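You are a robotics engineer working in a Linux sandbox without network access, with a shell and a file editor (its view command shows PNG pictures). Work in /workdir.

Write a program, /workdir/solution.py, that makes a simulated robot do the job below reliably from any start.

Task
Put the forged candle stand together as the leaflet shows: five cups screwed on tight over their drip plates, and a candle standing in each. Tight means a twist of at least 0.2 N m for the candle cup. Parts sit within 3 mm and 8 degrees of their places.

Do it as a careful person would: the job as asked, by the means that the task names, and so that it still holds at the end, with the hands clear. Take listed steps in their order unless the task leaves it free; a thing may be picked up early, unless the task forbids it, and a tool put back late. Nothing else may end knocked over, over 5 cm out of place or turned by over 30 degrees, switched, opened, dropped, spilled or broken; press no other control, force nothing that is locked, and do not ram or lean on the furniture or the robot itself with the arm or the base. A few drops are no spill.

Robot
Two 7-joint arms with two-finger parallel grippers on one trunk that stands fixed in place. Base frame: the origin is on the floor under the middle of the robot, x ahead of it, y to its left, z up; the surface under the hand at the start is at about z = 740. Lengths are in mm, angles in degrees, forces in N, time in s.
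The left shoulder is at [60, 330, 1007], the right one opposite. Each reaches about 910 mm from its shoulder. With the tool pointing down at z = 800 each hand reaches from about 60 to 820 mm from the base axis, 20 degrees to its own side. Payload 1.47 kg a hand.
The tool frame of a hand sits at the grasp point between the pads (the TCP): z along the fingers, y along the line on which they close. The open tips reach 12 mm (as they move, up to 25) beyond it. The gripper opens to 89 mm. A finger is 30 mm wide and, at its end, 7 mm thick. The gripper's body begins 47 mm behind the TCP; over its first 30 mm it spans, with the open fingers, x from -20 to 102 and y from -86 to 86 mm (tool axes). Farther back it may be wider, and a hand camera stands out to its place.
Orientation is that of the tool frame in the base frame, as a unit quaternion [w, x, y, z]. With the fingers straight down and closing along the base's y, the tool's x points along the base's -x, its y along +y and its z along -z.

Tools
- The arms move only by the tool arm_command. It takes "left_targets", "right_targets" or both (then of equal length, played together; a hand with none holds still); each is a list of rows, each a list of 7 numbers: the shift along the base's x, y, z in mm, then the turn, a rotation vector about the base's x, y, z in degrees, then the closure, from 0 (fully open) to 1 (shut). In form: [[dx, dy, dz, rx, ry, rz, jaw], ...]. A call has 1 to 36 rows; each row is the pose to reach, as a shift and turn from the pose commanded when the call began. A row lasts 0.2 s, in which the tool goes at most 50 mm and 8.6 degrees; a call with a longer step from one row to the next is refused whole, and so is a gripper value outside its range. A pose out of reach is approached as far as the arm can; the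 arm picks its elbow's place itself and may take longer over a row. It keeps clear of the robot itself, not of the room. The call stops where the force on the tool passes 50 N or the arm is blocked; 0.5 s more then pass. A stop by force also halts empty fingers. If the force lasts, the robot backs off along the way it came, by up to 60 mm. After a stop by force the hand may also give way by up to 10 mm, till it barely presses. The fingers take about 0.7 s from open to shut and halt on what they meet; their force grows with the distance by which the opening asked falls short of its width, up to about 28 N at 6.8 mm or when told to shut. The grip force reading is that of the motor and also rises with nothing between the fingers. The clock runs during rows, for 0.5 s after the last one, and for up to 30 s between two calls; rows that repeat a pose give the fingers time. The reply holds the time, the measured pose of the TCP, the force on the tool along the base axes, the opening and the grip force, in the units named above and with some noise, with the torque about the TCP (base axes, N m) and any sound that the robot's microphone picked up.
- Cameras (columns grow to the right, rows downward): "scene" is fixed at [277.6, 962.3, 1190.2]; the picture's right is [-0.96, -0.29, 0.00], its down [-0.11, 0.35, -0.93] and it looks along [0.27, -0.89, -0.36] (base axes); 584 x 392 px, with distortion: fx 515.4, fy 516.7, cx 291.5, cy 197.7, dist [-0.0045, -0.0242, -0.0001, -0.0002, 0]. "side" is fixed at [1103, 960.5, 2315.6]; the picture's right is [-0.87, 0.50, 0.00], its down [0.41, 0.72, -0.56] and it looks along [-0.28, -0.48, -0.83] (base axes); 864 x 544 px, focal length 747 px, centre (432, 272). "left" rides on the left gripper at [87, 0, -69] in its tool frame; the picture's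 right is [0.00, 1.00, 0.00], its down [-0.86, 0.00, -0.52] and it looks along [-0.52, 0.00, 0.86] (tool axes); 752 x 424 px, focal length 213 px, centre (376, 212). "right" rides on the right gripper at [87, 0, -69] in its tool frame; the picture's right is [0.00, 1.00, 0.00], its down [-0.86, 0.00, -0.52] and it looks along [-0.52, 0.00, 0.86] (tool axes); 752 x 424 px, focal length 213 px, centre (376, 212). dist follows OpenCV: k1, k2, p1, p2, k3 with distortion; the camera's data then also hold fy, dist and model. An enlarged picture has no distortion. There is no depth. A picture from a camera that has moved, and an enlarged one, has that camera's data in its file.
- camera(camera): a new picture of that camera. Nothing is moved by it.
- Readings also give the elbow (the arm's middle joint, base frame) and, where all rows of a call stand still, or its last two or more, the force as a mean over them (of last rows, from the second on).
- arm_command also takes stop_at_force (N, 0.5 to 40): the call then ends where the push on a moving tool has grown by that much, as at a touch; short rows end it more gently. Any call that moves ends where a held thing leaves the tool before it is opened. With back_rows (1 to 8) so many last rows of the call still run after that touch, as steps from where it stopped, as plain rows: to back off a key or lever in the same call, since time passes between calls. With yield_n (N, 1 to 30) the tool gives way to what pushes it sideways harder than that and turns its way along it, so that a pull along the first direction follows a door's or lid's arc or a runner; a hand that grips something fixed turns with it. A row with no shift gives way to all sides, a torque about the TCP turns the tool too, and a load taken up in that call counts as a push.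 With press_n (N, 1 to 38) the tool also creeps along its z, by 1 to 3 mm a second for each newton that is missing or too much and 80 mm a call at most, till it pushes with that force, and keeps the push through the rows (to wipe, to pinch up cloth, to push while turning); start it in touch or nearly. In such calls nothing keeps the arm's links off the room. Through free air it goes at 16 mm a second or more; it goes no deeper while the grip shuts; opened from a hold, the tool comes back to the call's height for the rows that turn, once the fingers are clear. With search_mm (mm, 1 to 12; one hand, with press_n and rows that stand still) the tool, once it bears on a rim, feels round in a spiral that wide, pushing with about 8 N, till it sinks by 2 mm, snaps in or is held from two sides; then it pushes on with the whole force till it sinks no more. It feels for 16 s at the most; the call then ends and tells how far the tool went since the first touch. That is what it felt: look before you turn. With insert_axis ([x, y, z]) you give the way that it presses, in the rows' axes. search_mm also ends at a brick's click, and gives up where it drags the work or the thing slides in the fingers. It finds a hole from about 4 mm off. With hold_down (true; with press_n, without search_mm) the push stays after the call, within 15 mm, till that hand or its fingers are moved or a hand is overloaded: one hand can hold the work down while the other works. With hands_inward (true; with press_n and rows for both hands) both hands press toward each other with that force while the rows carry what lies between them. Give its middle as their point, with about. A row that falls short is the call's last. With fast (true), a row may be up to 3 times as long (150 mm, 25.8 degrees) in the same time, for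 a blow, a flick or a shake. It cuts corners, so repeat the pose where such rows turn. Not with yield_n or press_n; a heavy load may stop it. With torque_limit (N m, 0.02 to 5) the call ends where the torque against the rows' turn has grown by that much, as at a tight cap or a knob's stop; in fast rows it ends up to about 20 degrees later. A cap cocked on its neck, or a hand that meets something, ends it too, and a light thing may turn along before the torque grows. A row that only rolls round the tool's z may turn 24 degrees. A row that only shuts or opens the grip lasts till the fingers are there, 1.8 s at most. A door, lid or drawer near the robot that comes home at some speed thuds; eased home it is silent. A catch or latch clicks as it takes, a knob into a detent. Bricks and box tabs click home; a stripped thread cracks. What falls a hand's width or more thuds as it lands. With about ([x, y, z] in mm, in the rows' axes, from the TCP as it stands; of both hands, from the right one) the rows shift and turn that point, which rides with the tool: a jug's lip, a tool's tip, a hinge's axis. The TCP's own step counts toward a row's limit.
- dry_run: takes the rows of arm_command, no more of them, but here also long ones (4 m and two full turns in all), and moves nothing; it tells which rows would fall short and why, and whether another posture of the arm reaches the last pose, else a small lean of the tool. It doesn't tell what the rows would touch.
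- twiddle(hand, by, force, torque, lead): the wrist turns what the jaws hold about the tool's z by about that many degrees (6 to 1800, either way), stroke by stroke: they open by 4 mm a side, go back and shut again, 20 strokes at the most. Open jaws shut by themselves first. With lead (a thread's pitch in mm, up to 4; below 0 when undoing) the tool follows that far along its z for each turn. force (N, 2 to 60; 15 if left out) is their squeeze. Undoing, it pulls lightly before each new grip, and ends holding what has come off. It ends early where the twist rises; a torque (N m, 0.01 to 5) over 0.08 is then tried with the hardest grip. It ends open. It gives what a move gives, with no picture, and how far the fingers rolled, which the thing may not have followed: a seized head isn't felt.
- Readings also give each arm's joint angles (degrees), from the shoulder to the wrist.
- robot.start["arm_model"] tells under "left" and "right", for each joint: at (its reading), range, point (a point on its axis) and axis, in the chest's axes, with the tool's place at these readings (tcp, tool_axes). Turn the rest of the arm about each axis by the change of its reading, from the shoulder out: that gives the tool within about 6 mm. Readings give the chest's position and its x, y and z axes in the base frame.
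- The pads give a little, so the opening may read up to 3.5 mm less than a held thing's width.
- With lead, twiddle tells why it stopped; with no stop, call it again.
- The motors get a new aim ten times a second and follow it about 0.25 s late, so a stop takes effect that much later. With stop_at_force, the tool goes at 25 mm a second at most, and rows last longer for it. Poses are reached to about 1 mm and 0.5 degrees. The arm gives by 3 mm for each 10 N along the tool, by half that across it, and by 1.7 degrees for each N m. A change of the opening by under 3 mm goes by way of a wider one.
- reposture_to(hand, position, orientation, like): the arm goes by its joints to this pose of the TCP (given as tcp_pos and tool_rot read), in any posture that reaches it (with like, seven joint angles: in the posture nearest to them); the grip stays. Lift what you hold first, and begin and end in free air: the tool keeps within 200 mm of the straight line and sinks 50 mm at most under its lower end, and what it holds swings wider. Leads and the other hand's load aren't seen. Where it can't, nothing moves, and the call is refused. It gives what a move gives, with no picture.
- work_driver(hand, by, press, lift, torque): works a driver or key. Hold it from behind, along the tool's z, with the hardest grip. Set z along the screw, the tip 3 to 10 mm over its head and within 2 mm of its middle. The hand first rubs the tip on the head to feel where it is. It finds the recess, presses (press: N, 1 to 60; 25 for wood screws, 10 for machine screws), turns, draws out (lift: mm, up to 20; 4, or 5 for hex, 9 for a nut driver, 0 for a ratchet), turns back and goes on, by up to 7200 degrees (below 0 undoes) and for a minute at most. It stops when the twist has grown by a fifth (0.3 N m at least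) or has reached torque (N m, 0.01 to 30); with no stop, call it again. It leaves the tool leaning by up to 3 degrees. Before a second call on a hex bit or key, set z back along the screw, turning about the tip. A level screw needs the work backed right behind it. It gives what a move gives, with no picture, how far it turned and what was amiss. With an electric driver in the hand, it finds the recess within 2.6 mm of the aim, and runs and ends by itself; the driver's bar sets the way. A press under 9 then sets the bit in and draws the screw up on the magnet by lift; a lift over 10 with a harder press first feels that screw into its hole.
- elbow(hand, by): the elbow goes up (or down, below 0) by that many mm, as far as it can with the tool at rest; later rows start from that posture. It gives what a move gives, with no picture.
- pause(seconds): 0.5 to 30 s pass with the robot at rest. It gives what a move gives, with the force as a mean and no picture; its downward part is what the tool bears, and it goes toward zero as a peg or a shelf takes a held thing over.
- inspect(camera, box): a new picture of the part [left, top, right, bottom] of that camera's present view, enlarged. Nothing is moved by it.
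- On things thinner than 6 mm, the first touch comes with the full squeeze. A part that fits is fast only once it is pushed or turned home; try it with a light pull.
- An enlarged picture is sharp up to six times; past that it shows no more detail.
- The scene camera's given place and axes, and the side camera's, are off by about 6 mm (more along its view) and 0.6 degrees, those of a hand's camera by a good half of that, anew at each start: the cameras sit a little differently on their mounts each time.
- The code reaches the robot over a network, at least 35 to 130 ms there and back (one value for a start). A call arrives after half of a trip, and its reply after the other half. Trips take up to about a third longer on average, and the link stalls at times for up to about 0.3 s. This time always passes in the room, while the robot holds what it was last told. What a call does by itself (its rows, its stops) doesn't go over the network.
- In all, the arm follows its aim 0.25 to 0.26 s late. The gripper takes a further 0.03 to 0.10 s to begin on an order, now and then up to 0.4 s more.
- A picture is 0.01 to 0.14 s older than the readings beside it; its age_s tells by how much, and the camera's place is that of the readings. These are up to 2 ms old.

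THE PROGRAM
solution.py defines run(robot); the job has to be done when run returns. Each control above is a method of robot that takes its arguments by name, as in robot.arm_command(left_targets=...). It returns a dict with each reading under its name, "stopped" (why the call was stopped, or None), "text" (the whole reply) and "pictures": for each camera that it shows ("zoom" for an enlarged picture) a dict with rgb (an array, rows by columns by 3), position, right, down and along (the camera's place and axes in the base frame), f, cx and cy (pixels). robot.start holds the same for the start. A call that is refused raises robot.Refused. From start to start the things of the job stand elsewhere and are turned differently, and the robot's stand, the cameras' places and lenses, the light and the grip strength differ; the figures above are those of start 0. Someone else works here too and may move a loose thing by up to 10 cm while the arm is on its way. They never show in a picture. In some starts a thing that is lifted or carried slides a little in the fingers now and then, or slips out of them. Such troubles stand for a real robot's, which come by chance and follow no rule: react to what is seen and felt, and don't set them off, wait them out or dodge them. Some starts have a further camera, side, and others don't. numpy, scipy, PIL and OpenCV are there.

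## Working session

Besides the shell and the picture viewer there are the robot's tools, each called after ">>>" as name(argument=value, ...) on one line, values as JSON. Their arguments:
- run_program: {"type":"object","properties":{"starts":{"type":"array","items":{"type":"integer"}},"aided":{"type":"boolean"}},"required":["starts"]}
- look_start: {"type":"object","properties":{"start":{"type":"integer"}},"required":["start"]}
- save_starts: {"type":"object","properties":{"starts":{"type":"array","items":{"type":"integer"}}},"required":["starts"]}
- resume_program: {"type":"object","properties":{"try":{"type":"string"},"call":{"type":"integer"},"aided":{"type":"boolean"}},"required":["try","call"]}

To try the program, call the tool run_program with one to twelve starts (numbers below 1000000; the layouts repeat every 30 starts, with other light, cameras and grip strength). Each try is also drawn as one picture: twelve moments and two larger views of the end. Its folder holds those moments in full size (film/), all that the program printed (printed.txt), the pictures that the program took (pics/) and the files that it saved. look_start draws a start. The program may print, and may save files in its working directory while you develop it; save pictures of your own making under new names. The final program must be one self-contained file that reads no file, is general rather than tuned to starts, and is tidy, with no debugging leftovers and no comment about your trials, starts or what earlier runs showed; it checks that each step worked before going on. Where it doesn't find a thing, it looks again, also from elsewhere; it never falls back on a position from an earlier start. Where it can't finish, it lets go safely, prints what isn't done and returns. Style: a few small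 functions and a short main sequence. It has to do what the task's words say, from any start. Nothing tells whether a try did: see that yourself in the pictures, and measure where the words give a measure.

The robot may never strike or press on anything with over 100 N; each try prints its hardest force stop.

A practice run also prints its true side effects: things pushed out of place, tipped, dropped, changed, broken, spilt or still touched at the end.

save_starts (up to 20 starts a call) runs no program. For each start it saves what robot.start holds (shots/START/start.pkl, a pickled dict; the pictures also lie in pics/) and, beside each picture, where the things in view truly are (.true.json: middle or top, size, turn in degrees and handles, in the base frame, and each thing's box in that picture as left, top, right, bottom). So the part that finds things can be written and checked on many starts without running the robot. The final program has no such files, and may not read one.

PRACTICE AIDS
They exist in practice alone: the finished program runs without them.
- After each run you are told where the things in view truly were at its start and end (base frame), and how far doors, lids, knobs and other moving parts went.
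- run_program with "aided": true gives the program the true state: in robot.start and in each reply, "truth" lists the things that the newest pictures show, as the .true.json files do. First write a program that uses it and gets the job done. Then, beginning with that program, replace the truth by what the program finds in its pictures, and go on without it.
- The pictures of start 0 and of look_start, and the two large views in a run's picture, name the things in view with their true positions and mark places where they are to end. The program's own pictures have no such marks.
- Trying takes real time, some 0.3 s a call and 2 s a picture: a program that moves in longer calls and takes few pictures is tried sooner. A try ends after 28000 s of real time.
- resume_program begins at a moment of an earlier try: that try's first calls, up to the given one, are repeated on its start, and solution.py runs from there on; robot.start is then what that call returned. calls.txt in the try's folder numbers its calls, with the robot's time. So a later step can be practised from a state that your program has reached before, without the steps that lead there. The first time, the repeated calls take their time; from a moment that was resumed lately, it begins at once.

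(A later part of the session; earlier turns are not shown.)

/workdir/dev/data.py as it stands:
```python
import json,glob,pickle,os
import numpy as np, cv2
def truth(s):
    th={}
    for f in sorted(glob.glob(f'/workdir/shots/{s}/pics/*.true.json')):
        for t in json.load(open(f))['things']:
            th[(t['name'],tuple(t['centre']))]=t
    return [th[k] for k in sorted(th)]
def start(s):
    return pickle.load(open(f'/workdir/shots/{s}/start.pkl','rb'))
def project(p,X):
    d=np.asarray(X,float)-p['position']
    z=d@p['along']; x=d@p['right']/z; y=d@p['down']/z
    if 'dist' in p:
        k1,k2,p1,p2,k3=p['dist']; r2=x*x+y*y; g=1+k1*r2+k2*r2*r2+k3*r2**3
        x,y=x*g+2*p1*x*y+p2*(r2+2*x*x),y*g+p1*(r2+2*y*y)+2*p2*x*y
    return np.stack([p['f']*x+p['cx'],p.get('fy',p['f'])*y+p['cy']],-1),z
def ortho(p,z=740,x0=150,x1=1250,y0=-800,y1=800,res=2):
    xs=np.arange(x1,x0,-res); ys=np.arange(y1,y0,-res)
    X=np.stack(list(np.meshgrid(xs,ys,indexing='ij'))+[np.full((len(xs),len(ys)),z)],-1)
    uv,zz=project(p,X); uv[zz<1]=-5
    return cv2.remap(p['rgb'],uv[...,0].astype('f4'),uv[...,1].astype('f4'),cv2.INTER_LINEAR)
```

>>> run_program(starts=[90,91,92,93,94,95,96,97,98])

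```text
start 90: the program ran to its end; ended at 1246 s after 483 calls; force stops 0; side effects: none; picture: runs/047_start90/film.png
truly, at the start (base frame, mm): candle stand foot middle [687.0, 2.0, 840.0], turned -68.0 degrees; twisted sleeve middle [898.0, 204.0, 771.0], turned 28.0 degrees; long scrolled arm middle [771.0, 278.0, 768.0], turned -87.0 degrees; brass collar middle [511.0, 71.0, 753.0], turned -136.0 degrees; short scrolled arm middle [679.0, 440.0, 765.0], turned 91.0 degrees; bright spindle middle [688.0, 252.0, 763.0], turned 15.0 degrees; drip plate middle [585.0, -196.0, 760.0], turned -60.0 degrees; candle middle [521.0, 377.0, 791.0], turned -88.0 degrees; drip plate middle [631.0, -274.0, 760.0], turned -60.0 degrees; candle middle [523.0, 321.0, 791.0], turned -88.0 degrees; drip plate middle [676.0, -351.0, 760.0], turned -60.0 degrees; candle middle [525.0, 265.0, 791.0], turned -88.0 degrees; drip plate middle [677.0, -195.0, 760.0], turned -60.0 degrees; candle middle [527.0, 209.0, 791.0], turned -88.0 degrees; drip plate middle [722.0, -272.0, 760.0], turned -60.0 degrees; candle middle [529.0, 153.0, 791.0], turned -88.0 degrees
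truly, at the end (base frame, mm): candle stand foot middle [379.0, -121.0, 840.0], turned -39.0 degrees; twisted sleeve middle [379.0, -121.0, 795.0], turned -6.0 degrees; long scrolled arm middle [379.0, -121.0, 854.0], turned -38.0 degrees; brass collar middle [379.0, -121.0, 855.0], turned 127.0 degrees; short scrolled arm middle [379.0, -121.0, 893.0], turned -129.0 degrees; bright spindle middle [379.0, -121.0, 907.0], turned -39.0 degrees; drip plate middle [379.0, -121.0, 934.0], turned -39.0 degrees; candle middle [379.0, -121.0, 990.0], turned -135.0 degrees; drip plate middle [324.0, -189.0, 912.0], turned -32.0 degrees; candle middle [434.0, -53.0, 968.0], turned -82.0 degrees; drip plate middle [476.0, -199.0, 876.0], turned -54.0 degrees; candle middle [323.0, -190.0, 968.0], turned -112.0 degrees; drip plate middle [433.0, -53.0, 912.0], turned -40.0 degrees; candle middle [476.0, -198.0, 932.0], turned -127.0 degrees; drip plate middle [281.0, -44.0, 876.0], turned -99.0 degrees; candle middle [281.0, -43.0, 932.0], turned -82.0 degrees
The candle stand is together.

start 91: the program ran to its end; ended at 1373 s after 532 calls; force stops 0; side effects: none; picture: runs/047_start91/film.png
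truly, at the start (base frame, mm): candle stand foot middle [791.0, 110.0, 840.0], turned -178.0 degrees; twisted sleeve middle [498.0, 43.0, 771.0], turned -47.0 degrees; long scrolled arm middle [937.0, 344.0, 768.0], turned -43.0 degrees; brass collar middle [604.0, 325.0, 753.0], turned 87.0 degrees; short scrolled arm middle [740.0, 350.0, 765.0], turned -91.0 degrees; bright spindle middle [639.0, 199.0, 763.0], turned 106.0 degrees; drip plate middle [700.0, -189.0, 760.0], turned -92.0 degrees; candle middle [402.0, 385.0, 791.0], turned -65.0 degrees; drip plate middle [697.0, -279.0, 760.0], turned -92.0 degrees; candle middle [426.0, 335.0, 791.0], turned -65.0 degrees; drip plate middle [694.0, -369.0, 760.0], turned -92.0 degrees; candle middle [450.0, 284.0, 791.0], turned -65.0 degrees; drip plate middle [778.0, -236.0, 760.0], turned -92.0 degrees; candle middle [473.0, 233.0, 791.0], turned -65.0 degrees; drip plate middle [776.0, -326.0, 760.0], turned -92.0 degrees; candle middle [497.0, 182.0, 791.0], turned -65.0 degrees
truly, at the end (base frame, mm): candle stand foot middle [460.0, -1.0, 840.0], turned -178.0 degrees; twisted sleeve middle [460.0, -1.0, 795.0], turned -81.0 degrees; long scrolled arm middle [460.0, -1.0, 854.0], turned 2.0 degrees; brass collar middle [460.0, -1.0, 855.0], turned 43.0 degrees; short scrolled arm middle [460.0, -1.0, 893.0], turned 92.0 degrees; bright spindle middle [460.0, -1.0, 907.0], turned 106.0 degrees; drip plate middle [460.0, -1.0, 934.0], turned -74.0 degrees; candle middle [460.0, -1.0, 990.0], turned -118.0 degrees; drip plate middle [457.0, 86.0, 912.0], turned -43.0 degrees; candle middle [457.0, 87.0, 968.0], turned -62.0 degrees; drip plate middle [336.0, -5.0, 876.0], turned -42.0 degrees;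 candle middle [463.0, -89.0, 968.0], turned -77.0 degrees; drip plate middle [462.0, -88.0, 912.0], turned -180.0 degrees; candle middle [585.0, 2.0, 932.0], turned -63.0 degrees; drip plate middle [584.0, 3.0, 876.0], turned 106.0 degrees; candle middle [335.0, -5.0, 932.0], turned -47.0 degrees
Trouble: the fingers missed the spindle
The candle stand is together.

start 92: the program ran to its end; ended at 1172 s after 469 calls; force stops 0; side effects: none; picture: runs/047_start92/film.png
truly, at the start (base frame, mm): candle stand foot middle [652.0, 157.0, 840.0], turned 94.0 degrees; twisted sleeve middle [674.0, 590.0, 771.0], turned -167.0 degrees; long scrolled arm middle [902.0, 215.0, 768.0], turned -152.0 degrees; brass collar middle [611.0, 312.0, 753.0], turned -21.0 degrees; short scrolled arm middle [687.0, 453.0, 765.0], turned -92.0 degrees; bright spindle middle [487.0, 239.0, 763.0], turned -80.0 degrees; drip plate middle [721.0, -32.0, 760.0], turned -108.0 degrees; candle middle [497.0, 575.0, 791.0], turned -83.0 degrees; drip plate middle [692.0, -118.0, 760.0], turned -108.0 degrees; candle middle [504.0, 520.0, 791.0], turned -83.0 degrees; drip plate middle [664.0, -203.0, 760.0], turned -108.0 degrees; candle middle [510.0, 464.0, 791.0], turned -83.0 degrees; drip plate middle [783.0, -100.0, 760.0], turned -108.0 degrees; candle middle [517.0, 408.0, 791.0], turned -83.0 degrees; drip plate middle [754.0, -185.0, 760.0], turned -108.0 degrees; candle middle [523.0, 353.0, 791.0], turned -83.0 degrees
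truly, at the end (base frame, mm): candle stand foot middle [379.0, 80.0, 840.0], turned 94.0 degrees; twisted sleeve middle [379.0, 80.0, 795.0], turned 83.0 degrees; long scrolled arm middle [380.0, 80.0, 854.0], turned 94.0 degrees; brass collar middle [380.0, 80.0, 855.0], turned -62.0 degrees; short scrolled arm middle [379.0, 80.0, 893.0], turned -176.0 degrees; bright spindle middle [380.0, 80.0, 907.0], turned -105.0 degrees; drip plate middle [379.0, 81.0, 934.0], turned -122.0 degrees; candle middle [379.0, 80.0, 990.0], turned -154.0 degrees; drip plate middle [466.0, 86.0, 912.0], turned -91.0 degrees; candle middle [468.0, 86.0, 968.0], turned -169.0 degrees; drip plate middle [292.0, 75.0, 912.0], turned -75.0 degrees; candle middle [292.0, 75.0, 968.0], turned 177.0 degrees; drip plate middle [371.0, 204.0, 876.0], turned -89.0 degrees; candle middle [389.0, -45.0, 932.0], turned 161.0 degrees; drip plate middle [388.0, -45.0, 876.0], turned -86.0 degrees; candle middle [371.0, 204.0, 932.0], turned -64.0 degrees
The candle stand is together.

start 93: the program ran to its end; ended at 1344 s after 538 calls; force stops 0; side effects: none; picture: runs/047_start93/film.png
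truly, at the start (base frame, mm): candle stand foot middle [687.0, 111.0, 840.0], turned 35.0 degrees; twisted sleeve middle [599.0, 603.0, 771.0], turned 129.0 degrees; long scrolled arm middle [886.0, 373.0, 768.0], turned -17.0 degrees; brass collar middle [537.0, 508.0, 753.0], turned -111.0 degrees; short scrolled arm middle [899.0, 193.0, 765.0], turned -62.0 degrees; bright spindle middle [700.0, 306.0, 763.0], turned -2.0 degrees; drip plate middle [700.0, -51.0, 760.0], turned -108.0 degrees; candle middle [398.0, 447.0, 791.0], turned -83.0 degrees; drip plate middle [671.0, -136.0, 760.0], turned -108.0 degrees; candle middle [405.0, 391.0, 791.0], turned -83.0 degrees; drip plate middle [643.0, -221.0, 760.0], turned -108.0 degrees; candle middle [412.0, 336.0, 791.0], turned -83.0 degrees; drip plate middle [762.0, -119.0, 760.0], turned -108.0 degrees; candle middle [419.0, 280.0, 791.0], turned -83.0 degrees; drip plate middle [733.0, -204.0, 760.0], turned -108.0 degrees; candle middle [426.0, 224.0, 791.0], turned -83.0 degrees
truly, at the end (base frame, mm): candle stand foot middle [401.0, -62.0, 840.0], turned 35.0 degrees; twisted sleeve middle [400.0, -62.0, 795.0], turned 32.0 degrees; long scrolled arm middle [401.0, -62.0, 854.0], turned 35.0 degrees; brass collar middle [401.0, -63.0, 855.0], turned 162.0 degrees; short scrolled arm middle [400.0, -63.0, 893.0], turned -55.0 degrees; bright spindle middle [400.0, -63.0, 907.0], turned -55.0 degrees; drip plate middle [350.0, 9.0, 912.0], turned -55.0 degrees; candle middle [401.0, -63.0, 990.0], turned -153.0 degrees; drip plate middle [400.0, -63.0, 934.0], turned -89.0 degrees; candle middle [351.0, 9.0, 968.0], turned 163.0 degrees; drip plate middle [450.0, -134.0, 912.0], turned -135.0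 degrees; candle middle [451.0, -134.0, 968.0], turned -93.0 degrees; drip plate middle [503.0, 8.0, 876.0], turned -94.0 degrees; candle middle [504.0, 8.0, 932.0], turned -77.0 degrees; drip plate middle [298.0, -134.0, 876.0], turned -71.0 degrees; candle middle [298.0, -134.0, 932.0], turned -107.0 degrees
Trouble: the plate left the fingers
The candle stand is together.

start 94: the program ran to its end; ended at 1282 s after 513 calls; force stops 0; side effects: none; picture: runs/047_start94/film.png
truly, at the start (base frame, mm): candle stand foot middle [653.0, 112.0, 840.0], turned -164.0 degrees; twisted sleeve middle [646.0, 412.0, 771.0], turned 76.0 degrees; long scrolled arm middle [765.0, 380.0, 768.0], turned -89.0 degrees; brass collar middle [395.0, 363.0, 753.0], turned -76.0 degrees; short scrolled arm middle [706.0, 438.0, 765.0], turned -89.0 degrees; bright spindle middle [821.0, 253.0, 763.0], turned -65.0 degrees; drip plate middle [687.0, -80.0, 760.0], turned -100.0 degrees; candle middle [545.0, 507.0, 791.0], turned -91.0 degrees; drip plate middle [671.0, -169.0, 760.0], turned -100.0 degrees; candle middle [544.0, 451.0, 791.0], turned -91.0 degrees; drip plate middle [655.0, -257.0, 760.0], turned -100.0 degrees; candle middle [543.0, 395.0, 791.0], turned -91.0 degrees; drip plate middle [758.0, -139.0, 760.0], turned -100.0 degrees; candle middle [542.0, 339.0, 791.0], turned -91.0 degrees; drip plate middle [741.0, -228.0, 760.0], turned -100.0 degrees; candle middle [541.0, 283.0, 791.0], turned -91.0 degrees
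truly, at the end (base frame, mm): candle stand foot middle [421.0, -21.0, 840.0], turned -164.0 degrees; twisted sleeve middle [421.0, -21.0, 795.0], turned 12.0 degrees; long scrolled arm middle [420.0, -21.0, 854.0], turned -165.0 degrees; brass collar middle [420.0, -21.0, 855.0], turned -125.0 degrees; short scrolled arm middle [421.0, -21.0, 893.0], turned 106.0 degrees; bright spindle middle [421.0, -21.0, 907.0], turned -109.0 degrees; drip plate middle [421.0, -21.0, 934.0], turned -114.0 degrees; candle middle [421.0, -21.0, 990.0], turned -150.0 degrees; drip plate middle [397.0, 63.0, 912.0], turned -40.0 degrees; candle middle [397.0, 63.0, 968.0], turned -179.0 degrees; drip plate middle [444.0, -106.0, 912.0], turned -24.0 degrees; candle middle [445.0, -106.0, 968.0], turned 180.0 degrees; drip plate middle [299.0, -54.0, 876.0], turned -116.0 degrees; candle middle [541.0, 11.0, 932.0], turned -164.0 degrees; drip plate middle [541.0, 11.0, 876.0], turned -114.0 degrees; candle middle [300.0, -53.0, 932.0], turned -105.0 degrees
Trouble: the stand is not where it was
The candle stand is together.

start 95: the program ran to its end; ended at 1247 s after 482 calls; force stops 0; side effects: none; picture: runs/047_start95/film.png
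truly, at the start (base frame, mm): candle stand foot middle [676.0, 1.0, 840.0], turned 144.0 degrees; twisted sleeve middle [503.0, -44.0, 771.0], turned -177.0 degrees; long scrolled arm middle [866.0, 119.0, 768.0], turned 97.0 degrees; brass collar middle [459.0, 340.0, 753.0], turned -77.0 degrees; short scrolled arm middle [676.0, 259.0, 765.0], turned 58.0 degrees; bright spindle middle [687.0, 403.0, 763.0], turned -71.0 degrees; drip plate middle [690.0, -188.0, 760.0], turned -82.0 degrees; candle middle [525.0, 432.0, 791.0], turned -90.0 degrees; drip plate middle [703.0, -277.0, 760.0], turned -82.0 degrees; candle middle [525.0, 376.0, 791.0], turned -90.0 degrees; drip plate middle [715.0, -366.0, 760.0], turned -82.0 degrees; candle middle [525.0, 320.0, 791.0], turned -90.0 degrees; drip plate middle [775.0, -221.0, 760.0], turned -82.0 degrees; candle middle [525.0, 264.0, 791.0], turned -90.0 degrees; drip plate middle [788.0, -310.0, 760.0], turned -82.0 degrees; candle middle [525.0, 208.0, 791.0], turned -90.0 degrees
truly, at the end (base frame, mm): candle stand foot middle [422.0, -80.0, 840.0], turned 144.0 degrees; twisted sleeve middle [422.0, -80.0, 795.0], turned -173.0 degrees; long scrolled arm middle [421.0, -79.0, 854.0], turned 143.0 degrees; brass collar middle [422.0, -80.0, 855.0], turned -140.0 degrees; short scrolled arm middle [422.0, -79.0, 893.0], turned -128.0 degrees; bright spindle middle [422.0, -79.0, 907.0], turned -123.0 degrees; drip plate middle [422.0, -79.0, 934.0], turned -52.0 degrees; candle middle [422.0, -80.0, 990.0], turned -157.0 degrees; drip plate middle [476.0, -10.0, 912.0], turned -54.0 degrees; candle middle [476.0, -10.0, 968.0], turned -172.0 degrees; drip plate middle [368.0, -149.0, 912.0], turned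 -58.0 degrees; candle middle [368.0, -149.0, 968.0], turned -97.0 degrees; drip plate middle [521.0, -154.0, 876.0], turned -87.0 degrees; candle middle [522.0, -154.0, 932.0], turned -82.0 degrees; drip plate middle [322.0, -5.0, 876.0], turned -6.0 degrees; candle middle [322.0, -4.0, 932.0], turned -97.0 degrees
The candle stand is together.

start 96: the program ran to its end; ended at 1235 s after 470 calls; force stops 0; side effects: none; picture: runs/047_start96/film.png
truly, at the start (base frame, mm): candle stand foot middle [754.0, 64.0, 840.0], turned -180.0 degrees; twisted sleeve middle [768.0, 248.0, 771.0], turned -9.0 degrees; long scrolled arm middle [822.0, 335.0, 768.0], turned 180.0 degrees; brass collar middle [584.0, 85.0, 753.0], turned -42.0 degrees; short scrolled arm middle [647.0, 490.0, 765.0], turned 89.0 degrees; bright spindle middle [445.0, 348.0, 763.0], turned -76.0 degrees; drip plate middle [627.0, -71.0, 760.0], turned -86.0 degrees; candle middle [513.0, 444.0, 791.0], turned -85.0 degrees; drip plate middle [634.0, -161.0, 760.0], turned -86.0 degrees; candle middle [518.0, 388.0, 791.0], turned -85.0 degrees; drip plate middle [641.0, -251.0, 760.0], turned -86.0 degrees; candle middle [523.0, 332.0, 791.0], turned -85.0 degrees; drip plate middle [710.0, -110.0, 760.0], turned -86.0 degrees; candle middle [528.0, 276.0, 791.0], turned -85.0 degrees; drip plate middle [717.0, -200.0, 760.0], turned -86.0 degrees; candle middle [533.0, 220.0, 791.0], turned -85.0 degrees
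truly, at the end (base frame, mm): candle stand foot middle [419.0, 40.0, 840.0], turned 180.0 degrees; twisted sleeve middle [418.0, 41.0, 795.0], turned -46.0 degrees; long scrolled arm middle [419.0, 40.0, 854.0], turned 179.0 degrees; brass collar middle [419.0, 40.0, 855.0], turned -54.0 degrees; short scrolled arm middle [419.0, 40.0, 893.0], turned -92.0 degrees; bright spindle middle [419.0, 40.0, 907.0], turned -138.0 degrees; drip plate middle [419.0, 40.0, 934.0], turned -101.0 degrees; candle middle [419.0, 40.0, 990.0], turned -146.0 degrees; drip plate middle [422.0, 127.0, 912.0], turned -41.0 degrees; candle middle [423.0, 128.0, 968.0], turned -73.0 degrees; drip plate middle [294.0, 43.0, 876.0], turned -55.0 degrees; candle middle [416.0, -48.0, 968.0], turned -92.0 degrees; drip plate middle [415.0, -47.0, 912.0], turned -57.0 degrees; candle middle [544.0, 38.0, 932.0], turned -72.0 degrees; drip plate middle [544.0, 37.0, 876.0], turned -55.0 degrees; candle middle [295.0, 42.0, 932.0], turned -87.0 degrees
The candle stand is together.

start 97: the program ran to its end; ended at 1267 s after 493 calls; force stops 0; side effects: none; picture: runs/047_start97/film.png
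truly, at the start (base frame, mm): candle stand foot middle [586.0, 27.0, 840.0], turned 167.0 degrees; twisted sleeve middle [744.0, 49.0, 771.0], turned 78.0 degrees; long scrolled arm middle [826.0, 263.0, 768.0], turned 91.0 degrees; brass collar middle [610.0, 189.0, 753.0], turned -153.0 degrees; short scrolled arm middle [659.0, 374.0, 765.0], turned 119.0 degrees; bright spindle middle [593.0, 504.0, 763.0], turned 27.0 degrees; drip plate middle [548.0, -146.0, 760.0], turned -89.0 degrees; candle middle [396.0, 357.0, 791.0], turned -79.0 degrees; drip plate middle [550.0, -236.0, 760.0], turned -89.0 degrees; candle middle [407.0, 302.0, 791.0], turned -79.0 degrees; drip plate middle [552.0, -326.0, 760.0], turned -89.0 degrees; candle middle [418.0, 247.0, 791.0], turned -79.0 degrees; drip plate middle [629.0, -189.0, 760.0], turned -89.0 degrees; candle middle [429.0, 192.0, 791.0], turned -79.0 degrees; drip plate middle [631.0, -279.0, 760.0], turned -89.0 degrees; candle middle [440.0, 137.0, 791.0], turned -79.0 degrees
truly, at the end (base frame, mm): candle stand foot middle [425.0, -20.0, 840.0], turned 166.0 degrees; twisted sleeve middle [424.0, -20.0, 795.0], turned 38.0 degrees; long scrolled arm middle [424.0, -20.0, 854.0], turned 166.0 degrees; brass collar middle [425.0, -20.0, 855.0], turned -172.0 degrees; short scrolled arm middle [425.0, -20.0, 893.0], turned 76.0 degrees; bright spindle middle [425.0, -20.0, 907.0], turned -33.0 degrees; drip plate middle [425.0, -20.0, 934.0], turned -103.0 degrees; candle middle [425.0, -20.0, 990.0], turned -123.0 degrees; drip plate middle [404.0, -105.0, 912.0], turned -56.0 degrees; candle middle [446.0, 66.0, 968.0], turned -63.0 degrees; drip plate middle [304.0, 9.0, 876.0], turned -59.0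 degrees; candle middle [404.0, -106.0, 968.0], turned -108.0 degrees; drip plate middle [446.0, 65.0, 912.0], turned -57.0 degrees; candle middle [546.0, -49.0, 932.0], turned -105.0 degrees; drip plate middle [546.0, -49.0, 876.0], turned -58.0 degrees; candle middle [303.0, 9.0, 932.0], turned -93.0 degrees
Trouble: the fingers missed the cup
The candle stand is together.

start 98: the program ran to its end; ended at 1483 s after 613 calls; force stops 0; side effects: none; picture: runs/047_start98/film.png
truly, at the start (base frame, mm): candle stand foot middle [704.0, -42.0, 840.0], turned 18.0 degrees; twisted sleeve middle [536.0, -39.0, 771.0], turned 177.0 degrees; long scrolled arm middle [698.0, 418.0, 768.0], turned -97.0 degrees; brass collar middle [512.0, 80.0, 753.0], turned 0.0 degrees; short scrolled arm middle [814.0, 180.0, 765.0], turned -76.0 degrees; bright spindle middle [647.0, 226.0, 763.0], turned -143.0 degrees; drip plate middle [654.0, -218.0, 760.0], turned -74.0 degrees; candle middle [441.0, 408.0, 791.0], turned -70.0 degrees; drip plate middle [679.0, -305.0, 760.0], turned -74.0 degrees; candle middle [460.0, 356.0, 791.0], turned -70.0 degrees; drip plate middle [705.0, -391.0, 760.0], turned -74.0 degrees; candle middle [479.0, 303.0, 791.0], turned -70.0 degrees; drip plate middle [743.0, -239.0, 760.0], turned -74.0 degrees; candle middle [498.0, 250.0, 791.0], turned -70.0 degrees; drip plate middle [769.0, -325.0, 760.0], turned -74.0 degrees; candle middle [517.0, 198.0, 791.0], turned -70.0 degrees
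truly, at the end (base frame, mm): candle stand foot middle [399.0, 79.0, 840.0], turned 18.0 degrees; twisted sleeve middle [399.0, 79.0, 795.0], turned -179.0 degrees; long scrolled arm middle [399.0, 79.0, 854.0], turned -162.0 degrees; brass collar middle [400.0, 78.0, 855.0], turned 121.0 degrees; short scrolled arm middle [400.0, 79.0, 893.0], turned -72.0 degrees; bright spindle middle [399.0, 79.0, 907.0], turned -178.0 degrees; drip plate middle [400.0, 79.0, 934.0], turned -14.0 degrees; candle middle [400.0, 78.0, 990.0], turned -127.0 degrees; drip plate middle [426.0, -5.0, 912.0], turned -11.0 degrees; candle middle [373.0, 163.0, 968.0], turned -67.0 degrees; drip plate middle [281.0, 40.0, 876.0], turned -11.0 degrees; candle middle [427.0, -5.0, 968.0], turned -82.0 degrees; drip plate middle [373.0, 162.0, 912.0], turned -56.0 degrees; candle middle [519.0, 117.0, 932.0], turned -68.0 degrees; drip plate middle [518.0, 116.0, 876.0], turned -88.0 degrees; candle middle [280.0, 41.0, 932.0], turned -98.0 degrees
Trouble: the collar left the fingers
Trouble: the fingers missed the cup
The candle stand is together.
```

```bash
cd /workdir; grep -v "fit#\|fixture\|confirm" runs/046_start79/log.txt | awk -F'[c\\]]' '$2>=786' | cut -c1-260; grep -E " c(849|85[0-6])\]" runs/046_start79/moves.txt | cut -c1-420
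```

```text
[2036s c786] mount candle cpu 392
[2036s c786] take candle left [584.7 364.5 812. ] yaw 0 tilt 0
[2050s c794] NOTE heard: thud
[2050s c794] DROP candle row 12 of 15 at [ 435.6   65.4 1047.8]
[2052s c796] TROUBLE the candle left the fingers
[2052s c796] free_hands  cpu 393
[2118s c835] stand 0.75
[2162s c848] found 1 of 1 lacking {} lowest candle [288 199 744] 80 1.07*
[2162s c848] mount candle cpu 425
[2162s c848] take candle right [288.5 148.9 767.5] yaw 90 tilt 0
[2177s c853] NOTE the right forearm leant on something, up to 18 N
[2177s c853] TROUBLE the right arm has met something
[2177s c853] free_hands  cpu 430
[2178s c854] NOTE the right forearm leant on something, up to 18 N
[2178s c854] TROUBLE the right arm has met something
[2178s c854] free_hands  cpu 430
[2247s c894] stand 0.73
[2295s c903] found 1 of 1 lacking {} lowest candle [290 195 762] 98 1.03*
[2295s c903] mount candle cpu 469
[2295s c903] take candle left [288.7 144.4 768.2] yaw 88 tilt 0
[2319s c913] put_down candle at [461.3 377.2 760.9] lean 98 [411.1 377.2 767.5] yaw 0 tilt 8
[2330s c920] take candle left [411.1 377.2 767.5] yaw 0 tilt 0
[2339s c927] put_down candle at [461.7 401.2 750.6] lean 90 [411.1 401.2 767.5] yaw 0 tilt 3
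[2346s c933] take candle left [411.1 401.2 767.5] yaw 0 tilt 0
[2354s c940] put_down candle at [461.7 425.2 750.6] lean 90 [411.1 425.2 767.5] yaw 0 tilt 4
[2360s c946] take candle left [411.1 425.2 767.5] yaw 0 tilt 0
[2368s c953] put_down candle at [456.3 471.2 750.6] lean 90 [412.5 445.9 767.5] yaw 30 tilt 5
[2376s c959] take candle left [412.5 445.9 767.5] yaw 30 tilt 0
[2384s c966] put_down candle at [504.3 543.2 750.6] lean 90 [460.5 517.9 767.5] yaw 30 tilt 3
[2391s c972] TROUBLE no hand can take the candle
[2391s c972] free_hands  cpu 477
[2456s c1012] stand 0.78
[2499s c1021] found 1 of 1 lacking {} lowest candle [508 547 747] 84 1.16*
[2499s c1021] mount candle cpu 512
[2499s c1021] take candle left [456.5 516.  769.5] yaw 31 tilt 55
[2523s c1031] put_down candle at [493.9 497.2 740.7] lean 4 [505.8 497.2 804.1] yaw 0 tilt 28
[2530s c1036] NOTE heard: thud
[2532s c1037] take candle left [490.3 497.2 807. ] yaw -15 tilt 0
[2546s c1045] TROUBLE the fingers missed the candle
[2173s c849] right n=18 [-242.2   87.1 -220.7    0.1    0.    74.9    0.4] -> [285.6, 150.8, 827.7] w=50.4 F=[0.7, 0.2, 0.3] T=[0.0, 0.0, 0.0] q=[ 37  25  30 112 -16  47 -14] 
[2174s c850] right n=1 [0.  0.  0.  0.  0.  0.  0.6] -> [285.4, 150.5, 828.3] w=39.1 F=[-0.8, -0.2, -1.1] T=[0.0, -0.02, 0.01] q=[ 37  25  30 112 -16  47 -14] 
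[2175s c852] right n=1 [  1.3  -0.4 -20.1   0.   -0.   -1.5   0.6] -> [287.3, 150.3, 807.8] w=39.1 F=[1.1, 0.5, -0.6] T=[0.0, -0.03, 0.01] q=[ 38  27  28 113 -18  44 -12] 
[2177s c853] right n=2 [  0.3  -0.3 -40.   -0.    0.    0.    0.6] -> [288.9, 154.4, 772.9] w=39.1 F=[1.2, 0.5, -0.1] T=[0.0, -0.03, 0.0] q=[ 40  31  26 113 -21  40 -10] the right forearm leant on something, up to 18 N
[2178s c854] right n=3 [-1.   0.3 40.   0.  -0.  -0.   0.6] -> [287.1, 149.4, 807.9] w=39.1 F=[0.5, 0.3, -0.1] T=[0.0, 0.03, 0.03] q=[ 38  27  28 113 -18  44 -12] the right forearm leant on something, up to 18 N
[2179s c855] right n=3 [-0.8  0.8 40.   0.  -0.  -0.   0.6] -> [286.4, 150.0, 847.3] w=39.1 F=[0.5, 0.4, 0.0] T=[-0.02, 0.05, -0.01] q=[ 37  22  30 112 -15  49 -13] 
```

```bash
cd /workdir; grep -h "shove" runs/*/log.txt | wc -l; grep -l "shove" runs/*/log.txt; for f in $(grep -l "shove" runs/*/log.txt); do echo $f; grep -A3 "shove" $f | grep -v "free_hands\|fixture\|^--" | cut -c1-150 | head -4; done; ls dev
```

```text
13
runs/032_start31/log.txt
runs/032_start32/log.txt
runs/045_start89/log.txt
runs/046_start78/log.txt
runs/046_start80/log.txt
runs/032_start31/log.txt
[1081s c469] shove plate by [ 40.  -69.3   0. ] from [ 533.8 -147.   771.7] tilt 25
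[1101s c474] TROUBLE no hand can take the plate
[1199s c520] shove plate by [ -0. -80.   0.] from [ 594.2 -202.3  771.7] tilt 25
[1236s c525] TROUBLE no hand can take the plate
runs/032_start32/log.txt
[2429s c934] shove foot by [34.6 20.   0. ] from [299.5  32.4 771.7] tilt 25
[2464s c935] NOTE hardest press of base, trunk or arm so far: 48 N
[2468s c936] NOTE hardest press of base, trunk or arm so far: 48 N
[2469s c937] NOTE hardest press of base, trunk or arm so far: 48 N
runs/045_start89/log.txt
[698s c273] shove spindle by [-80.   0.   0.] from [894.1 322.8 779.2] tilt 45
[749s c280] TROUBLE no hand can take the spindle
runs/046_start78/log.txt
[1475s c537] shove foot by [34.6 20.   0. ] from [295.9  10.4 771.7] tilt 25
[1505s c545] TROUBLE no hand can take the cup
runs/046_start80/log.txt
[1779s c653] shove foot by [40.  69.3  0. ] from [ 329.6 -141.1  771.7] tilt 25
[1819s c659] NOTE stopped in row 1 (right hand): the force on the tool passed its limit at 50 N (the readings are from after the stop); the commanded 
[1819s c659] TROUBLE stopped in row 1 (right hand): the force on the tool passed its limit at 50 N (the readings are from after the stop); the command
[1922s c707] shove foot by [40.  69.3  0. ] from [ 329.8 -140.3  771.7] tilt 25
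__pycache__
base.py
build.sh
cal.py
data.py
det.py
ed.py
final.sh
fk.py
fs.py
keep
lib.py
meas.py
mock.py
mont.py
res.sh
stress.py
sum.py
sv.py
t_arm.py
t_arm2.py
t_cover.py
t_fit.py
t_refit.py
t_search.py
t_views.py
tail.py
view.py
vv.py
x_flip.py
x_rim.py
x_stuck.py
x_yield.py
```

```bash
cd /workdir; for f in runs/0[2-4]*/log.txt; do grep -v "fit#\|free_hands\|fixture\|confirm" $f | grep -A3 "put_down candle" | awk -v f=$f '/put_down candle/{printf "\n%s %s", substr(f,6,12), $0; next} /TROUBLE|NOTE|lower/{printf " || %s", substr($0,index($0,"]")+2,28)}' ; done | sed 's/put_down candle at//' | cut -c1-210; echo; cat dev/t_cover.py; cat dev/mock.py | head -60
```

```text
024_start0/l [1329s c553]  [346.  90. 740.]
024_start0/l [1522s c654]  [562.  18. 740.]
031_start24/ [1933s c752]  [ 632.4 -127.2  740.3] lean 2 [ 623.6 -142.5  791. ] yaw 60 tilt 72 || NOTE heard: thud || NOTE right hand out of reach
031_start24/ [2084s c817]  [632.8 -77.5 740.3] lean 2 [642.5 -94.4 800.8] yaw -60 tilt 35 || lower candle: entry 21.5 end
032_start30/ [2162s c812]  [607.5  -5.2 740.8] lean 5 [603.2  -2.5 810.2] yaw -30 tilt 55
032_start34/ [2195s c860]  [513.2 163.5 740.2] lean 1 [497.5 172.5 766. ] yaw -30 tilt 62 || NOTE heard: thud
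032_start34/ [2443s c972]  [633.9 163.  740. ] lean 0 [615.6 173.5 793.7] yaw -30 tilt 55 || TROUBLE the candle left the 
046_start79/ [2319s c913]  [461.3 377.2 760.9] lean 98 [411.1 377.2 767.5] yaw 0 tilt 8
046_start79/ [2339s c927]  [461.7 401.2 750.6] lean 90 [411.1 401.2 767.5] yaw 0 tilt 3
046_start79/ [2354s c940]  [461.7 425.2 750.6] lean 90 [411.1 425.2 767.5] yaw 0 tilt 4
046_start79/ [2368s c953]  [456.3 471.2 750.6] lean 90 [412.5 445.9 767.5] yaw 30 tilt 5
046_start79/ [2384s c966]  [504.3 543.2 750.6] lean 90 [460.5 517.9 767.5] yaw 30 tilt 3 || TROUBLE no hand can take the
046_start79/ [2523s c1031]  [493.9 497.2 740.7] lean 4 [505.8 497.2 804.1] yaw 0 tilt 28 || NOTE heard: thud || TROUBLE the fingers missed t

exec(open('/workdir/dev/lib.py').read())
import re
rng=np.random.default_rng(int(sys.argv[1])); N=int(sys.argv[2]); only=sys.argv[3:] 
states=[]
for f in glob.glob('/workdir/runs/02[78]_*/log.txt')+glob.glob('/workdir/runs/031*/log.txt'):
    for c,n in re.findall(r' c(\d+)\] mount (\w+(?: arm)?)',open(f).read()):
        if not only or n in only: states.append((f.split('/')[-2],int(c),n))
class Done(Exception): pass
def _tr(s,h,g): raise Done(LOG[-1])
Scene.travel=_tr
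def chain(sc,t):
    p=plan_landing(sc,t,holds(sc,t,sc.points(t)))
    if p:
        a=t.pose@np.linalg.inv(p.hold)
        p.hand.width=9
        if p.hand.route(backed(a),sc.points())[0]<-18: return 'NOROUTE'
        return 'park' if unrest(t.name,p.goal)<100 else 'move'
    for o in sc.loose:
        if 0<np.linalg.norm((o.pose-t.pose)[:3,3])<160 and holds(sc,t,sc.points(t,o)) and holds(sc,o,sc.points(o)): return 'room'
    try:
        if t.name in SEATS:
            LOG.append('slide'); bring_arm_in(sc,t)
        shove(sc,t)
    except Done as d: return 'slide' if str(d)=='slide' else 'shove '+('stand' if 'foot' in str(d) else 'it')
    return 'NONE'
res=Counter(); bad=[]
for i in range(N):
    run,c,name=states[rng.integers(len(states))]; sc=getscene(run,c); ts=[t for t in sc.loose if t.name==name]
    if not ts: continue
    t=ts[rng.integers(len(ts))]; tree=cKDTree(sc.points(t)); a,b=t.pose[:2,3],sc.stand.pose[:2,3]
    if len(sc.stand.parts)==0: continue
    rest=turned_over(name,0 if name=='plate' else 90 if name=='candle' or rng.random()<.7 else 0)
    while True:
        xy=a+(b-a)*rng.uniform(0,1.1)+rng.normal(0,50,2); t.pose=shift(*xy)@spin(z=rng.uniform(0,360))@rest; t.fallen=True
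        P=t.points()
        if tree.query(P)[0].min()>3.5 and np.linalg.norm(P[:,:2]-b,axis=1).min()>78 and cKDTree(sc.fixed[:,:2]).query(P[:,:2])[0].min()>3.5: break
    t0=time.time(); r=chain(sc,t); res[name,r]+=1
    if r not in('park','move'): print(run,c,name,xy.round(),round(lean(t.pose)),r,f'{time.time()-t0:.0f}s',flush=True)
    if r in('NONE','NOROUTE'): bad.append(topview(sc,[t.points()]))
print(sorted(res.items()))
if bad: sheet(bad[:6],2,.95,f'/tmp/m{sys.argv[1]}.png')
"""kinematic dry run of the whole job on found layouts: no physics, perfect sight"""
exec(open('/workdir/dev/lib.py').read())
class L(list):
    def append(s,x):
        if VERB: print('   ',x)
LOG=L(); VERB=os.environ.get('V')
class Robot:
    class Refused(Exception): pass
    def __init__(s):
        s.P={'left':aim((300,580,1060),50),'right':aim((300,-580,1060),-50)}; s.w={'left':9,'right':9}; s.t=0; s.start=dict(s.reply(),pictures={'left':0,'right':0}); s.n=0
    def reply(s):
        r={'stopped':None,'text':'twist'}
        for k,p in s.P.items(): r.update({k+'_tcp_pos':p[:3,3],k+'_tool_rot':np.roll(Rotation.from_matrix(p[:3,:3]).as_quat(),1),k+'_grip_width':s.w[k],k+'_contact_force':[0,0,0]})
        return r
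    def arm_command(s,left_targets=None,right_targets=None,**kw):
        k='left' if left_targets else 'right'; R=np.array(left_targets or right_targets); d=np.diff(np.r_[np.zeros((1,6)),R[:,:6]],axis=0)
        assert np.linalg.norm(d[:,:3],axis=1).max()<50 and np.linalg.norm(d[:,3:],axis=1).max()<8.6,(d,)
        s.P[k]=nudged(s.P[k],R[-1,:6],s.P[k][:3,3]); s.t+=.2*len(R)+.6; s.n+=1
        if R[-1,6]<1: s.w[k]=89*(1-R[-1,6])
        elif s.w[k]>18 and not R[:,:6].any() and s.open: s.w[k]-=18
        s.open=R[-1,6]<1
        return s.reply()
    def twiddle(s,**k): return s.reply()
Hand.look=lambda s,p=None:None
def fit(e,p,*a,**k): return p,1
def check_hold(h,v): return 0
_take,_put,_route=take,put_down,Hand.route
def take(sc,h,t,hold):
    p=t.pose@np.linalg.inv(hold); OUT.append(f'{t.name[:4]}{h.side[0].upper()}{180-lean(p):.0f}'); _take(sc,h,t,hold)
def put_down(sc,h,g): OUT.append('>park'); _put(sc,h,g)
def route(s,g,p):
    r=_route(s,g,p)
    if r[0]<-8: OUT.append(f'(room {r[0]:.0f})')
    return r
Hand.route=route
def insist(sc,step,*a):
    step(sc,*a)
    if step is bring_foot_in: OUT.append(f'->{sc.stand.pose[:2,3].round()}')
Hand.unwind=lambda s:None
def look_down_post(sc): watch(sc,sc.stand.pose[:3,3]+183*UP,0,100); T=[t for t in truth(s) if "foot" in t["name"]][0]; sc.stand.pose=sc.stand.pose if sc.stand.pose[0,3]%20<.01 or getattr(sc,"seen",0) else shift(*sc.stand.pose[:3,3])@spin(z=T["yaw"]); sc.seen=1
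from data import truth
for s in map(int,sys.argv[1:]):
    F,fx,top=pickle.load(open(f'/tmp/found_a{s}.pkl','rb')); OUT=[]
    def survey(sc):
        sc.stand=Thing(*F[0]); sc.loose=[Thing(*f) for f in F[1:]]; sc.fixed=fx
        sc.spots=np.argwhere(ndimage.binary_erosion(top,iterations=20)[::8,::8])*8*CELL[:2]+CORNER[:2]
    Scene.survey=survey; r=Robot(); t=time.time()
    try: run(r)
    except Trouble as e: OUT.append(f'TROUBLE {e}')
    print(s,f'{r.t:.0f}s {r.n} calls cpu {time.time()-t:.0f}:',*OUT,flush=True)
```

```bash
cd /workdir; n=0; for d in runs/0[2-4]*; do if ! grep -q "STRESS\|def experiment" $d/solution.py 2>/dev/null; then n=$((n+1)); grep -h "Trouble" $d/printed.txt | sed "s/^/$(basename $d) /" ; fi; done > /tmp/tr.txt; echo $n; cut -d' ' -f2- /tmp/tr.txt | cut -c1-70 | sort | uniq -c | sort -rn | head -40; grep candle /tmp/tr.txt | head -20
```

```text
70
     16 Trouble: the right hand refused: row 1 steps farther than a row can; n
     14 Trouble: no hand can take the cup
     12 Trouble: no hand can take the plate
     10 Trouble: no collar in sight
      7 Trouble: the plate left the fingers
      7 Trouble: no plate in sight
      6 Trouble: the post is not where it was
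      6 Trouble: the cup left the fingers
      6 Trouble: the collar is not where it was
      5 Trouble: the foot is not where it was
      5 Trouble: no way to slide the foot within reach
      4 Trouble: the candle is not where it was
      3 Trouble: the spindle left the fingers
      3 Trouble: the long arm is not where it was
      3 Trouble: the foot left the fingers
      3 Trouble: the fingers missed the cup
      2 Trouble: the stand is not where it was
      2 Trouble: the short arm left the fingers
      2 Trouble: the long arm left the fingers
      2 Trouble: the fingers missed the spindle
      2 Trouble: the cup is not where it was
      2 Trouble: the collar left the fingers
      2 Trouble: the candle has moved in the fingers
      2 Trouble: stopped in row 3 (right hand): the held thing left the tool; 
      1 Trouble: the sleeve left the fingers
      1 Trouble: the short arm is not where it was
      1 Trouble: the plate has moved in the fingers
      1 Trouble: the plate does not sit on its place
      1 Trouble: the left hand falls short
      1 Trouble: the fingers missed the collar
      1 Trouble: the cup does not go on
      1 Trouble: the cup does not get tight
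      1 Trouble: the collar does not sit on its place
      1 Trouble: the candle does not sit on its place
      1 Trouble: stopped in row 2 (right hand): the held thing left the tool; 
      1 Trouble: stopped in row 2 (left hand): the held thing left the tool; t
      1 Trouble: stopped in row 11 (right hand): the force on the tool passed 
      1 Trouble: stopped in row 1 (left hand): the held thing left the tool; t
      1 Trouble: no hand can take the spindle
024_start0 Trouble: the candle has moved in the fingers
024_start0 Trouble: the candle has moved in the fingers
024_start0 Trouble: the candle is not where it was
024_start0 Trouble: the candle is not where it was
024_start0 Trouble: the candle is not where it was
024_start0 Trouble: the candle is not where it was
025_start2 Trouble: the candle does not sit on its place
```

```bash
cd /workdir; cat src/b_vision.py; sed -n '/^def turned_over/,$p' src/c_find.py
```

```text
# ---------------------------------------------------------------- pictures

CAMERA = shift(86.63, .05, -69.25) @ spin(y=-31.14) @ spin(z=90)


class View:
    """A picture from a hand camera, with the error of the camera's mount taken out."""

    def __init__(self, picture, mount, width):
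        self.rgb, self.f, self.width = picture["rgb"], picture["f"], width
        self.middle = np.array([picture["cx"], picture["cy"]]) - .5
        self.given = np.eye(4)
        self.given[:3] = np.array([picture[k] for k in ("right", "down", "along", "position")]).T
        self.tool = self.given @ np.linalg.inv(CAMERA)
        self.correct(mount)
        self.fields = {}

    def correct(self, mount):
        pose = self.given @ shift(*mount[:3]) @ spin(*mount[3:])
        self.eye, self.axes = pose[:3, 3], pose[:3, :3]

    def pixel(self, points):
        ray = (points - self.eye) @ self.axes
        return (ray[..., :2] / np.maximum(ray[..., 2:], 1) * self.f + self.middle).astype("f4")

    def shows(self, points):
        """Which points are in the picture and not behind the gripper."""
        uv = self.pixel(points)
        rays = apply(np.linalg.inv(self.tool), points) - CAMERA[:3, 3]
        cuts = (gripper(self.width)[:7, :, None] - CAMERA[:3, 3]) / rays
        behind = np.any(cuts.min(1).max(2) < np.minimum(cuts.max(1).min(2), 1), 0) & (rays[:, 0] < 0)
        return np.all((uv > 2) & (uv < np.array(self.rgb.shape[1::-1]) - 3), 1) & ~behind

    def field(self, blur):
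        """Direction of the edges as a doubled angle; its length tells how they stand out."""
        if blur not in self.fields:
            image = cv2.GaussianBlur(np.sqrt(self.rgb.astype("f4") + 4), (0, 0), .6 + .4 * blur)
            gx, gy = cv2.Sobel(image, cv2.CV_32F, 1, 0), cv2.Sobel(image, cv2.CV_32F, 0, 1)
            xx, yy, xy = (cv2.transform(a * b, np.ones((1, 3))) for a, b in ((gx, gx), (gy, gy), (gx, gy)))
            scale = np.sqrt((xx + yy + 1e-6) * (cv2.GaussianBlur(xx + yy, (0, 0), 2.5 + blur) + 6 / (1 + blur)))
            self.fields[blur] = cv2.GaussianBlur(np.dstack([(xx - yy) / scale, 2 * xy / scale]), (0, 0), .4 + .7 * blur)
        return self.fields[blur]


def visible(edges, pose, view, blockers):
    """Points and tangents of the edges that should show in the view."""
    to_eye = apply(np.linalg.inv(pose), view.eye) - edges[:, :3]
    one, other = (np.einsum("ij,ij->i", edges[:, k:k + 3], to_eye) > 0 for k in (6, 9))
    points = apply(pose, edges[:, :3])
    some = np.flatnonzero(np.where(edges[:, 12] > 0, one | other, (one != other) & (edges[:, 12] == 0)))
    some = some[view.shows(points[some])]
    beside = apply(pose, edges[some, :3] + 2 * unit(edges[some, 6:9] + edges[some, 9:12]))
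    depth = np.linalg.norm(points - view.eye, axis=1)
    cell = (view.pixel(np.r_[beside, points]) * depth.mean() / view.f / 2.5).clip(0, 999).astype(int) @ (1, 1000)
    cell = np.unique(cell, return_inverse=True)[1]
    nearest = np.full(len(cell), np.inf)
    np.minimum.at(nearest, cell[len(some):], depth)
    some = some[depth[some] < nearest[cell[:len(some)]] + 10]
    if len(blockers):
        steps = np.minimum(np.arange(12, 300, 2.5), depth[some, None])
        rays = points[some, None] + unit(view.eye - points[some])[:, None] * steps[..., None]
        some = some[~np.isin(*(np.floor(p / 4.5).astype(int) @ (1, 1000, 1000000) for p in (rays, blockers))).any(1)]
    return points[some], edges[some, 3:6] @ pose[:3, :3].T


def matcher(edges, pose, pivot, views, blockers, blur):
    """A function that rates small steps from the pose by how well the edges lie on those of the views."""
    terms, total = [], 0
    for view in views:
        points, tangents = visible(edges, pose, view, blockers)
        if len(points) < 10:
            continue
        some = np.linspace(0, len(points) - 1, min(len(points), 80 + 400 // len(views))).astype(int)
        points, tangents = points[some], tangents[some]
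        uv = view.pixel(points)
        u, v = unit(view.pixel(points + .5 * tangents) - uv).T
        moves = np.r_[np.eye(3)[:, None] + 0 * points, np.cross(np.radians(np.eye(3))[:, None], points - pivot)]
        slope = (view.pixel(points + moves) - view.pixel(points - moves)) / 2
        pixels = blur * view.f / np.linalg.norm(pivot - view.eye)
        terms.append((view.field(min((0, 2, 4, 8), key=lambda b: abs(b - pixels))), uv, slope.reshape(6, -1),
                      np.c_[v * v - u * u, -2 * u * v].ravel()))
        total += len(points)

    def rate(steps):
        score = np.zeros(len(steps))
        for field, uv, slope, direction in terms:
            where = (steps.astype("f4") @ slope).reshape(len(steps), -1, 2) + uv
            score += cv2.remap(field, where, None, cv2.INTER_LINEAR).reshape(len(steps), -1) @ direction
        return score / max(total, 1)
    return rate


def fit(edges, pose, views, spread, blockers=NOTHING, blurs=(1, .4, 0), axes=np.eye(3), size=100, trust=0):
    """The pose within the spread (three shifts, three turns, along the axes) that fits the views, and its score.

    Going to the end of a spread costs so much trust.
    """
    rng = np.random.default_rng(0)
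    pivot = apply(pose, edges[:, :3].mean(0))
    basis = np.kron(np.eye(2), axes.T) * np.array(spread, float)[:, None]
    crowd, best = rng.uniform(-1, 1, (4 * size, 6)), np.zeros(6)
    crowd[0] = 0
    for blur in blurs:
        middle = best @ basis
        crowd = np.r_[crowd, rng.uniform(-.4, .4, (size, 6))]       # the first guess stays in the race
        rate = matcher(edges, nudged(pose, middle, pivot), pivot + middle[:3], views, blockers, blur)
        score = rate(crowd @ basis - middle) - trust * np.sum(crowd ** 2, 1)
        for _ in range(10):
            order = np.argsort(-score)[:size]
            crowd, score = crowd[order], score[order]
            a, b, c = rng.integers(size, size=(3, size))
            trial = np.clip(crowd[a // 2] + .6 * (crowd[b] - crowd[c]) + rng.normal(0, .002, (size, 6)), -1, 1)
            crowd = np.r_[crowd, trial]
            score = np.r_[score, rate(trial @ basis - middle) - trust * np.sum(trial ** 2, 1)]
        best = crowd[score.argmax()]
    return nudged(pose, best @ basis, pivot), score.max()


def fit_turned(edges, pose, views, spread, blurs):
    """The fit of an upright shape that looks the same from both ends, however it is turned."""
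    return max((fit(edges, pose @ spin(z=turn), views, (spread, spread, 0, 0, 0, 10), blurs=blurs, size=50)
                for turn in range(-90, 90, 15)), key=itemgetter(1))
def turned_over(name, turn):
    """The pose of such a thing on the table over the origin, turned so far about its x axis."""
    pose = spin(x=turn) @ shift(z=-KINDS[name].height / 2)
    return shift(z=TABLE - apply(pose, KINDS[name].edges[:, :3])[:, 2].min()) @ pose


def resting(name):
    """The ways in which such a thing rests over the origin: first as it is laid out, then as it may fall."""
    turns = {"plate": (0, 180), "cup": (0, 90, 180)}.get(name, (0, 90))
    laid_out = shift(z=TABLE + {"plate": 16, "candle": 5}.get(name, 0))
    return [laid_out, *(shift(z=5) @ turned_over(name, turn) for turn in turns)]


def guesses(name, rest, votes, count):
    """The poses at which the shape best fills cells of its colour and has other cells round it."""
    own = {"steel": ("iron", "white", "dark"), "iron": ("iron", "dark")}.get(KINDS[name].colour, [KINDS[name].colour])
    evidence = np.ascontiguousarray(.2 * (sum(votes.values()) - votes["table"]) + .8 * sum(votes[c] for c in own))
    body = thinned(apply(rest, KINDS[name].edges[:, :3]), 4)
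    body = body[body[:, 2] < TABLE + 95]
    halo = np.vstack([body + apply(spin(z=turn), (11, 0, 0)) for turn in range(0, 360, 45)])
    halo = halo[cKDTree(body[:, :2]).query(halo[:, :2])[0] > 8]
    if name == "spindle" and rest[2, 2] > .9:       # its sides mirror the table
        body, halo = (points[points[:, 2] > body[:, 2].max() - 8] for points in (body, halo))
    elif name == "spindle":
        body = apply(rest, KINDS[name].edges[:, :3] * (.5, .5, 1))
    cells = np.argwhere(evidence[..., :8].max(2) > .5)
    yaws = np.arange(0, 360, 8) if name in SEATS or abs(rest[2, 2]) < .9 else [0]

    def share(points, yaw):
        points = apply(spin(z=yaw), points[np.random.default_rng(0).integers(len(points), size=120)])
        x, y, z = np.round((points - CORNER * UP) / CELL).astype(int).T
        index = (cells @ (GRID[1], 1))[:, None] * GRID[2] + (x * GRID[1] + y) * GRID[2] + z.clip(0)
        return evidence.take(index, mode="clip").mean(1)
    scores = np.array([share(body, yaw) - .6 * share(halo, yaw) for yaw in yaws])
    best, found = scores.max(0), []
    while len(found) < count and best.max(initial=0) > .1:
        index = best.argmax()
        turned = spin(z=yaws[scores[:, index].argmax()]) @ rest
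        found.append((best[index], shift(*cells[index] * CELL[:2] + CORNER[:2]) @ turned))
        best[np.linalg.norm(cells - cells[index], axis=1) < 7] = 0
    return found


def nearest_views(views, point, count=5):
    return sorted((view for view in views if view.shows(point[None])[0]),
                  key=lambda view: np.linalg.norm(view.eye - point))[:count]


def erase(votes, points, colours):
    """Takes what lies under or over the points out of the votes for these colours."""
    covered = np.zeros(GRID[:2], bool)
    covered[tuple(np.round((points - CORNER) / CELL).astype(int)[:, :2].clip(0, np.array(GRID[:2]) - 1).T)] = True
    covered = ndimage.binary_dilation(ndimage.binary_fill_holes(ndimage.binary_dilation(covered, iterations=2)))
    for colour in colours:
        votes[colour][covered] = 0


def settle(thing, views):
    """The pose near a guess that fits the views, and its score. The guess at a short lying thing may point any way."""
    edges, pose = thing.exposed(), thing.pose
    middle = apply(pose, edges[:, :3].mean(0))
    views = nearest_views(views, middle)
    if not thing.fallen:
        return fit(edges, pose, views, (7, 7, 0, 0, 0, 10 * (thing.name in SEATS)), blurs=(2, 0), size=50)
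    short = abs(pose[2, 2]) < .9 and thing.kind.width < 2 * thing.kind.height < 100
    turns = range(0, 360 if thing.name == "cup" else 180, 30) if short else [0]
    return max((fit(edges, nudged(pose, np.array([0, 0, 0, 0, 0, turn]), middle), views, (9, 9, 8, 25, 25, 18),
                    blurs=(3, 1.5, 0), size=50, trust=.04) for turn in turns), key=itemgetter(1))


def search(views, votes, wanted, known, upset):
    """The wanted things, by name and number, as far as the views show them beside the known ones."""
    found = []
    for least in (.9, .6):
        rated = []
        for name, number in wanted.items():
            missing = number - sum(thing.name == name for thing in found)
            for way, rest in enumerate(resting(name)[:None if upset else 1] * (missing > 0)):
                for fill, pose in guesses(name, rest, votes, missing + 6):
                    pose, score = settle(Thing(name, pose, way > 0), views)
                    rated.append((score + fill / 2 - .05 * (way > 0), Thing(name, pose, way > 0)))
        for score, thing in sorted(rated, key=first, reverse=True):
            others = cKDTree(np.vstack([NOTHING, *(other.points() for other in known + found)]))
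            if (score > least and sum(other.name == thing.name for other in found) < wanted[thing.name]
                    and np.mean(others.query(thing.points())[0] < 4) < .15):
                found.append(thing)
                thing.score = score; LOG.append(None)
                erase(votes, thing.points(), COLOURS)
    return found
```

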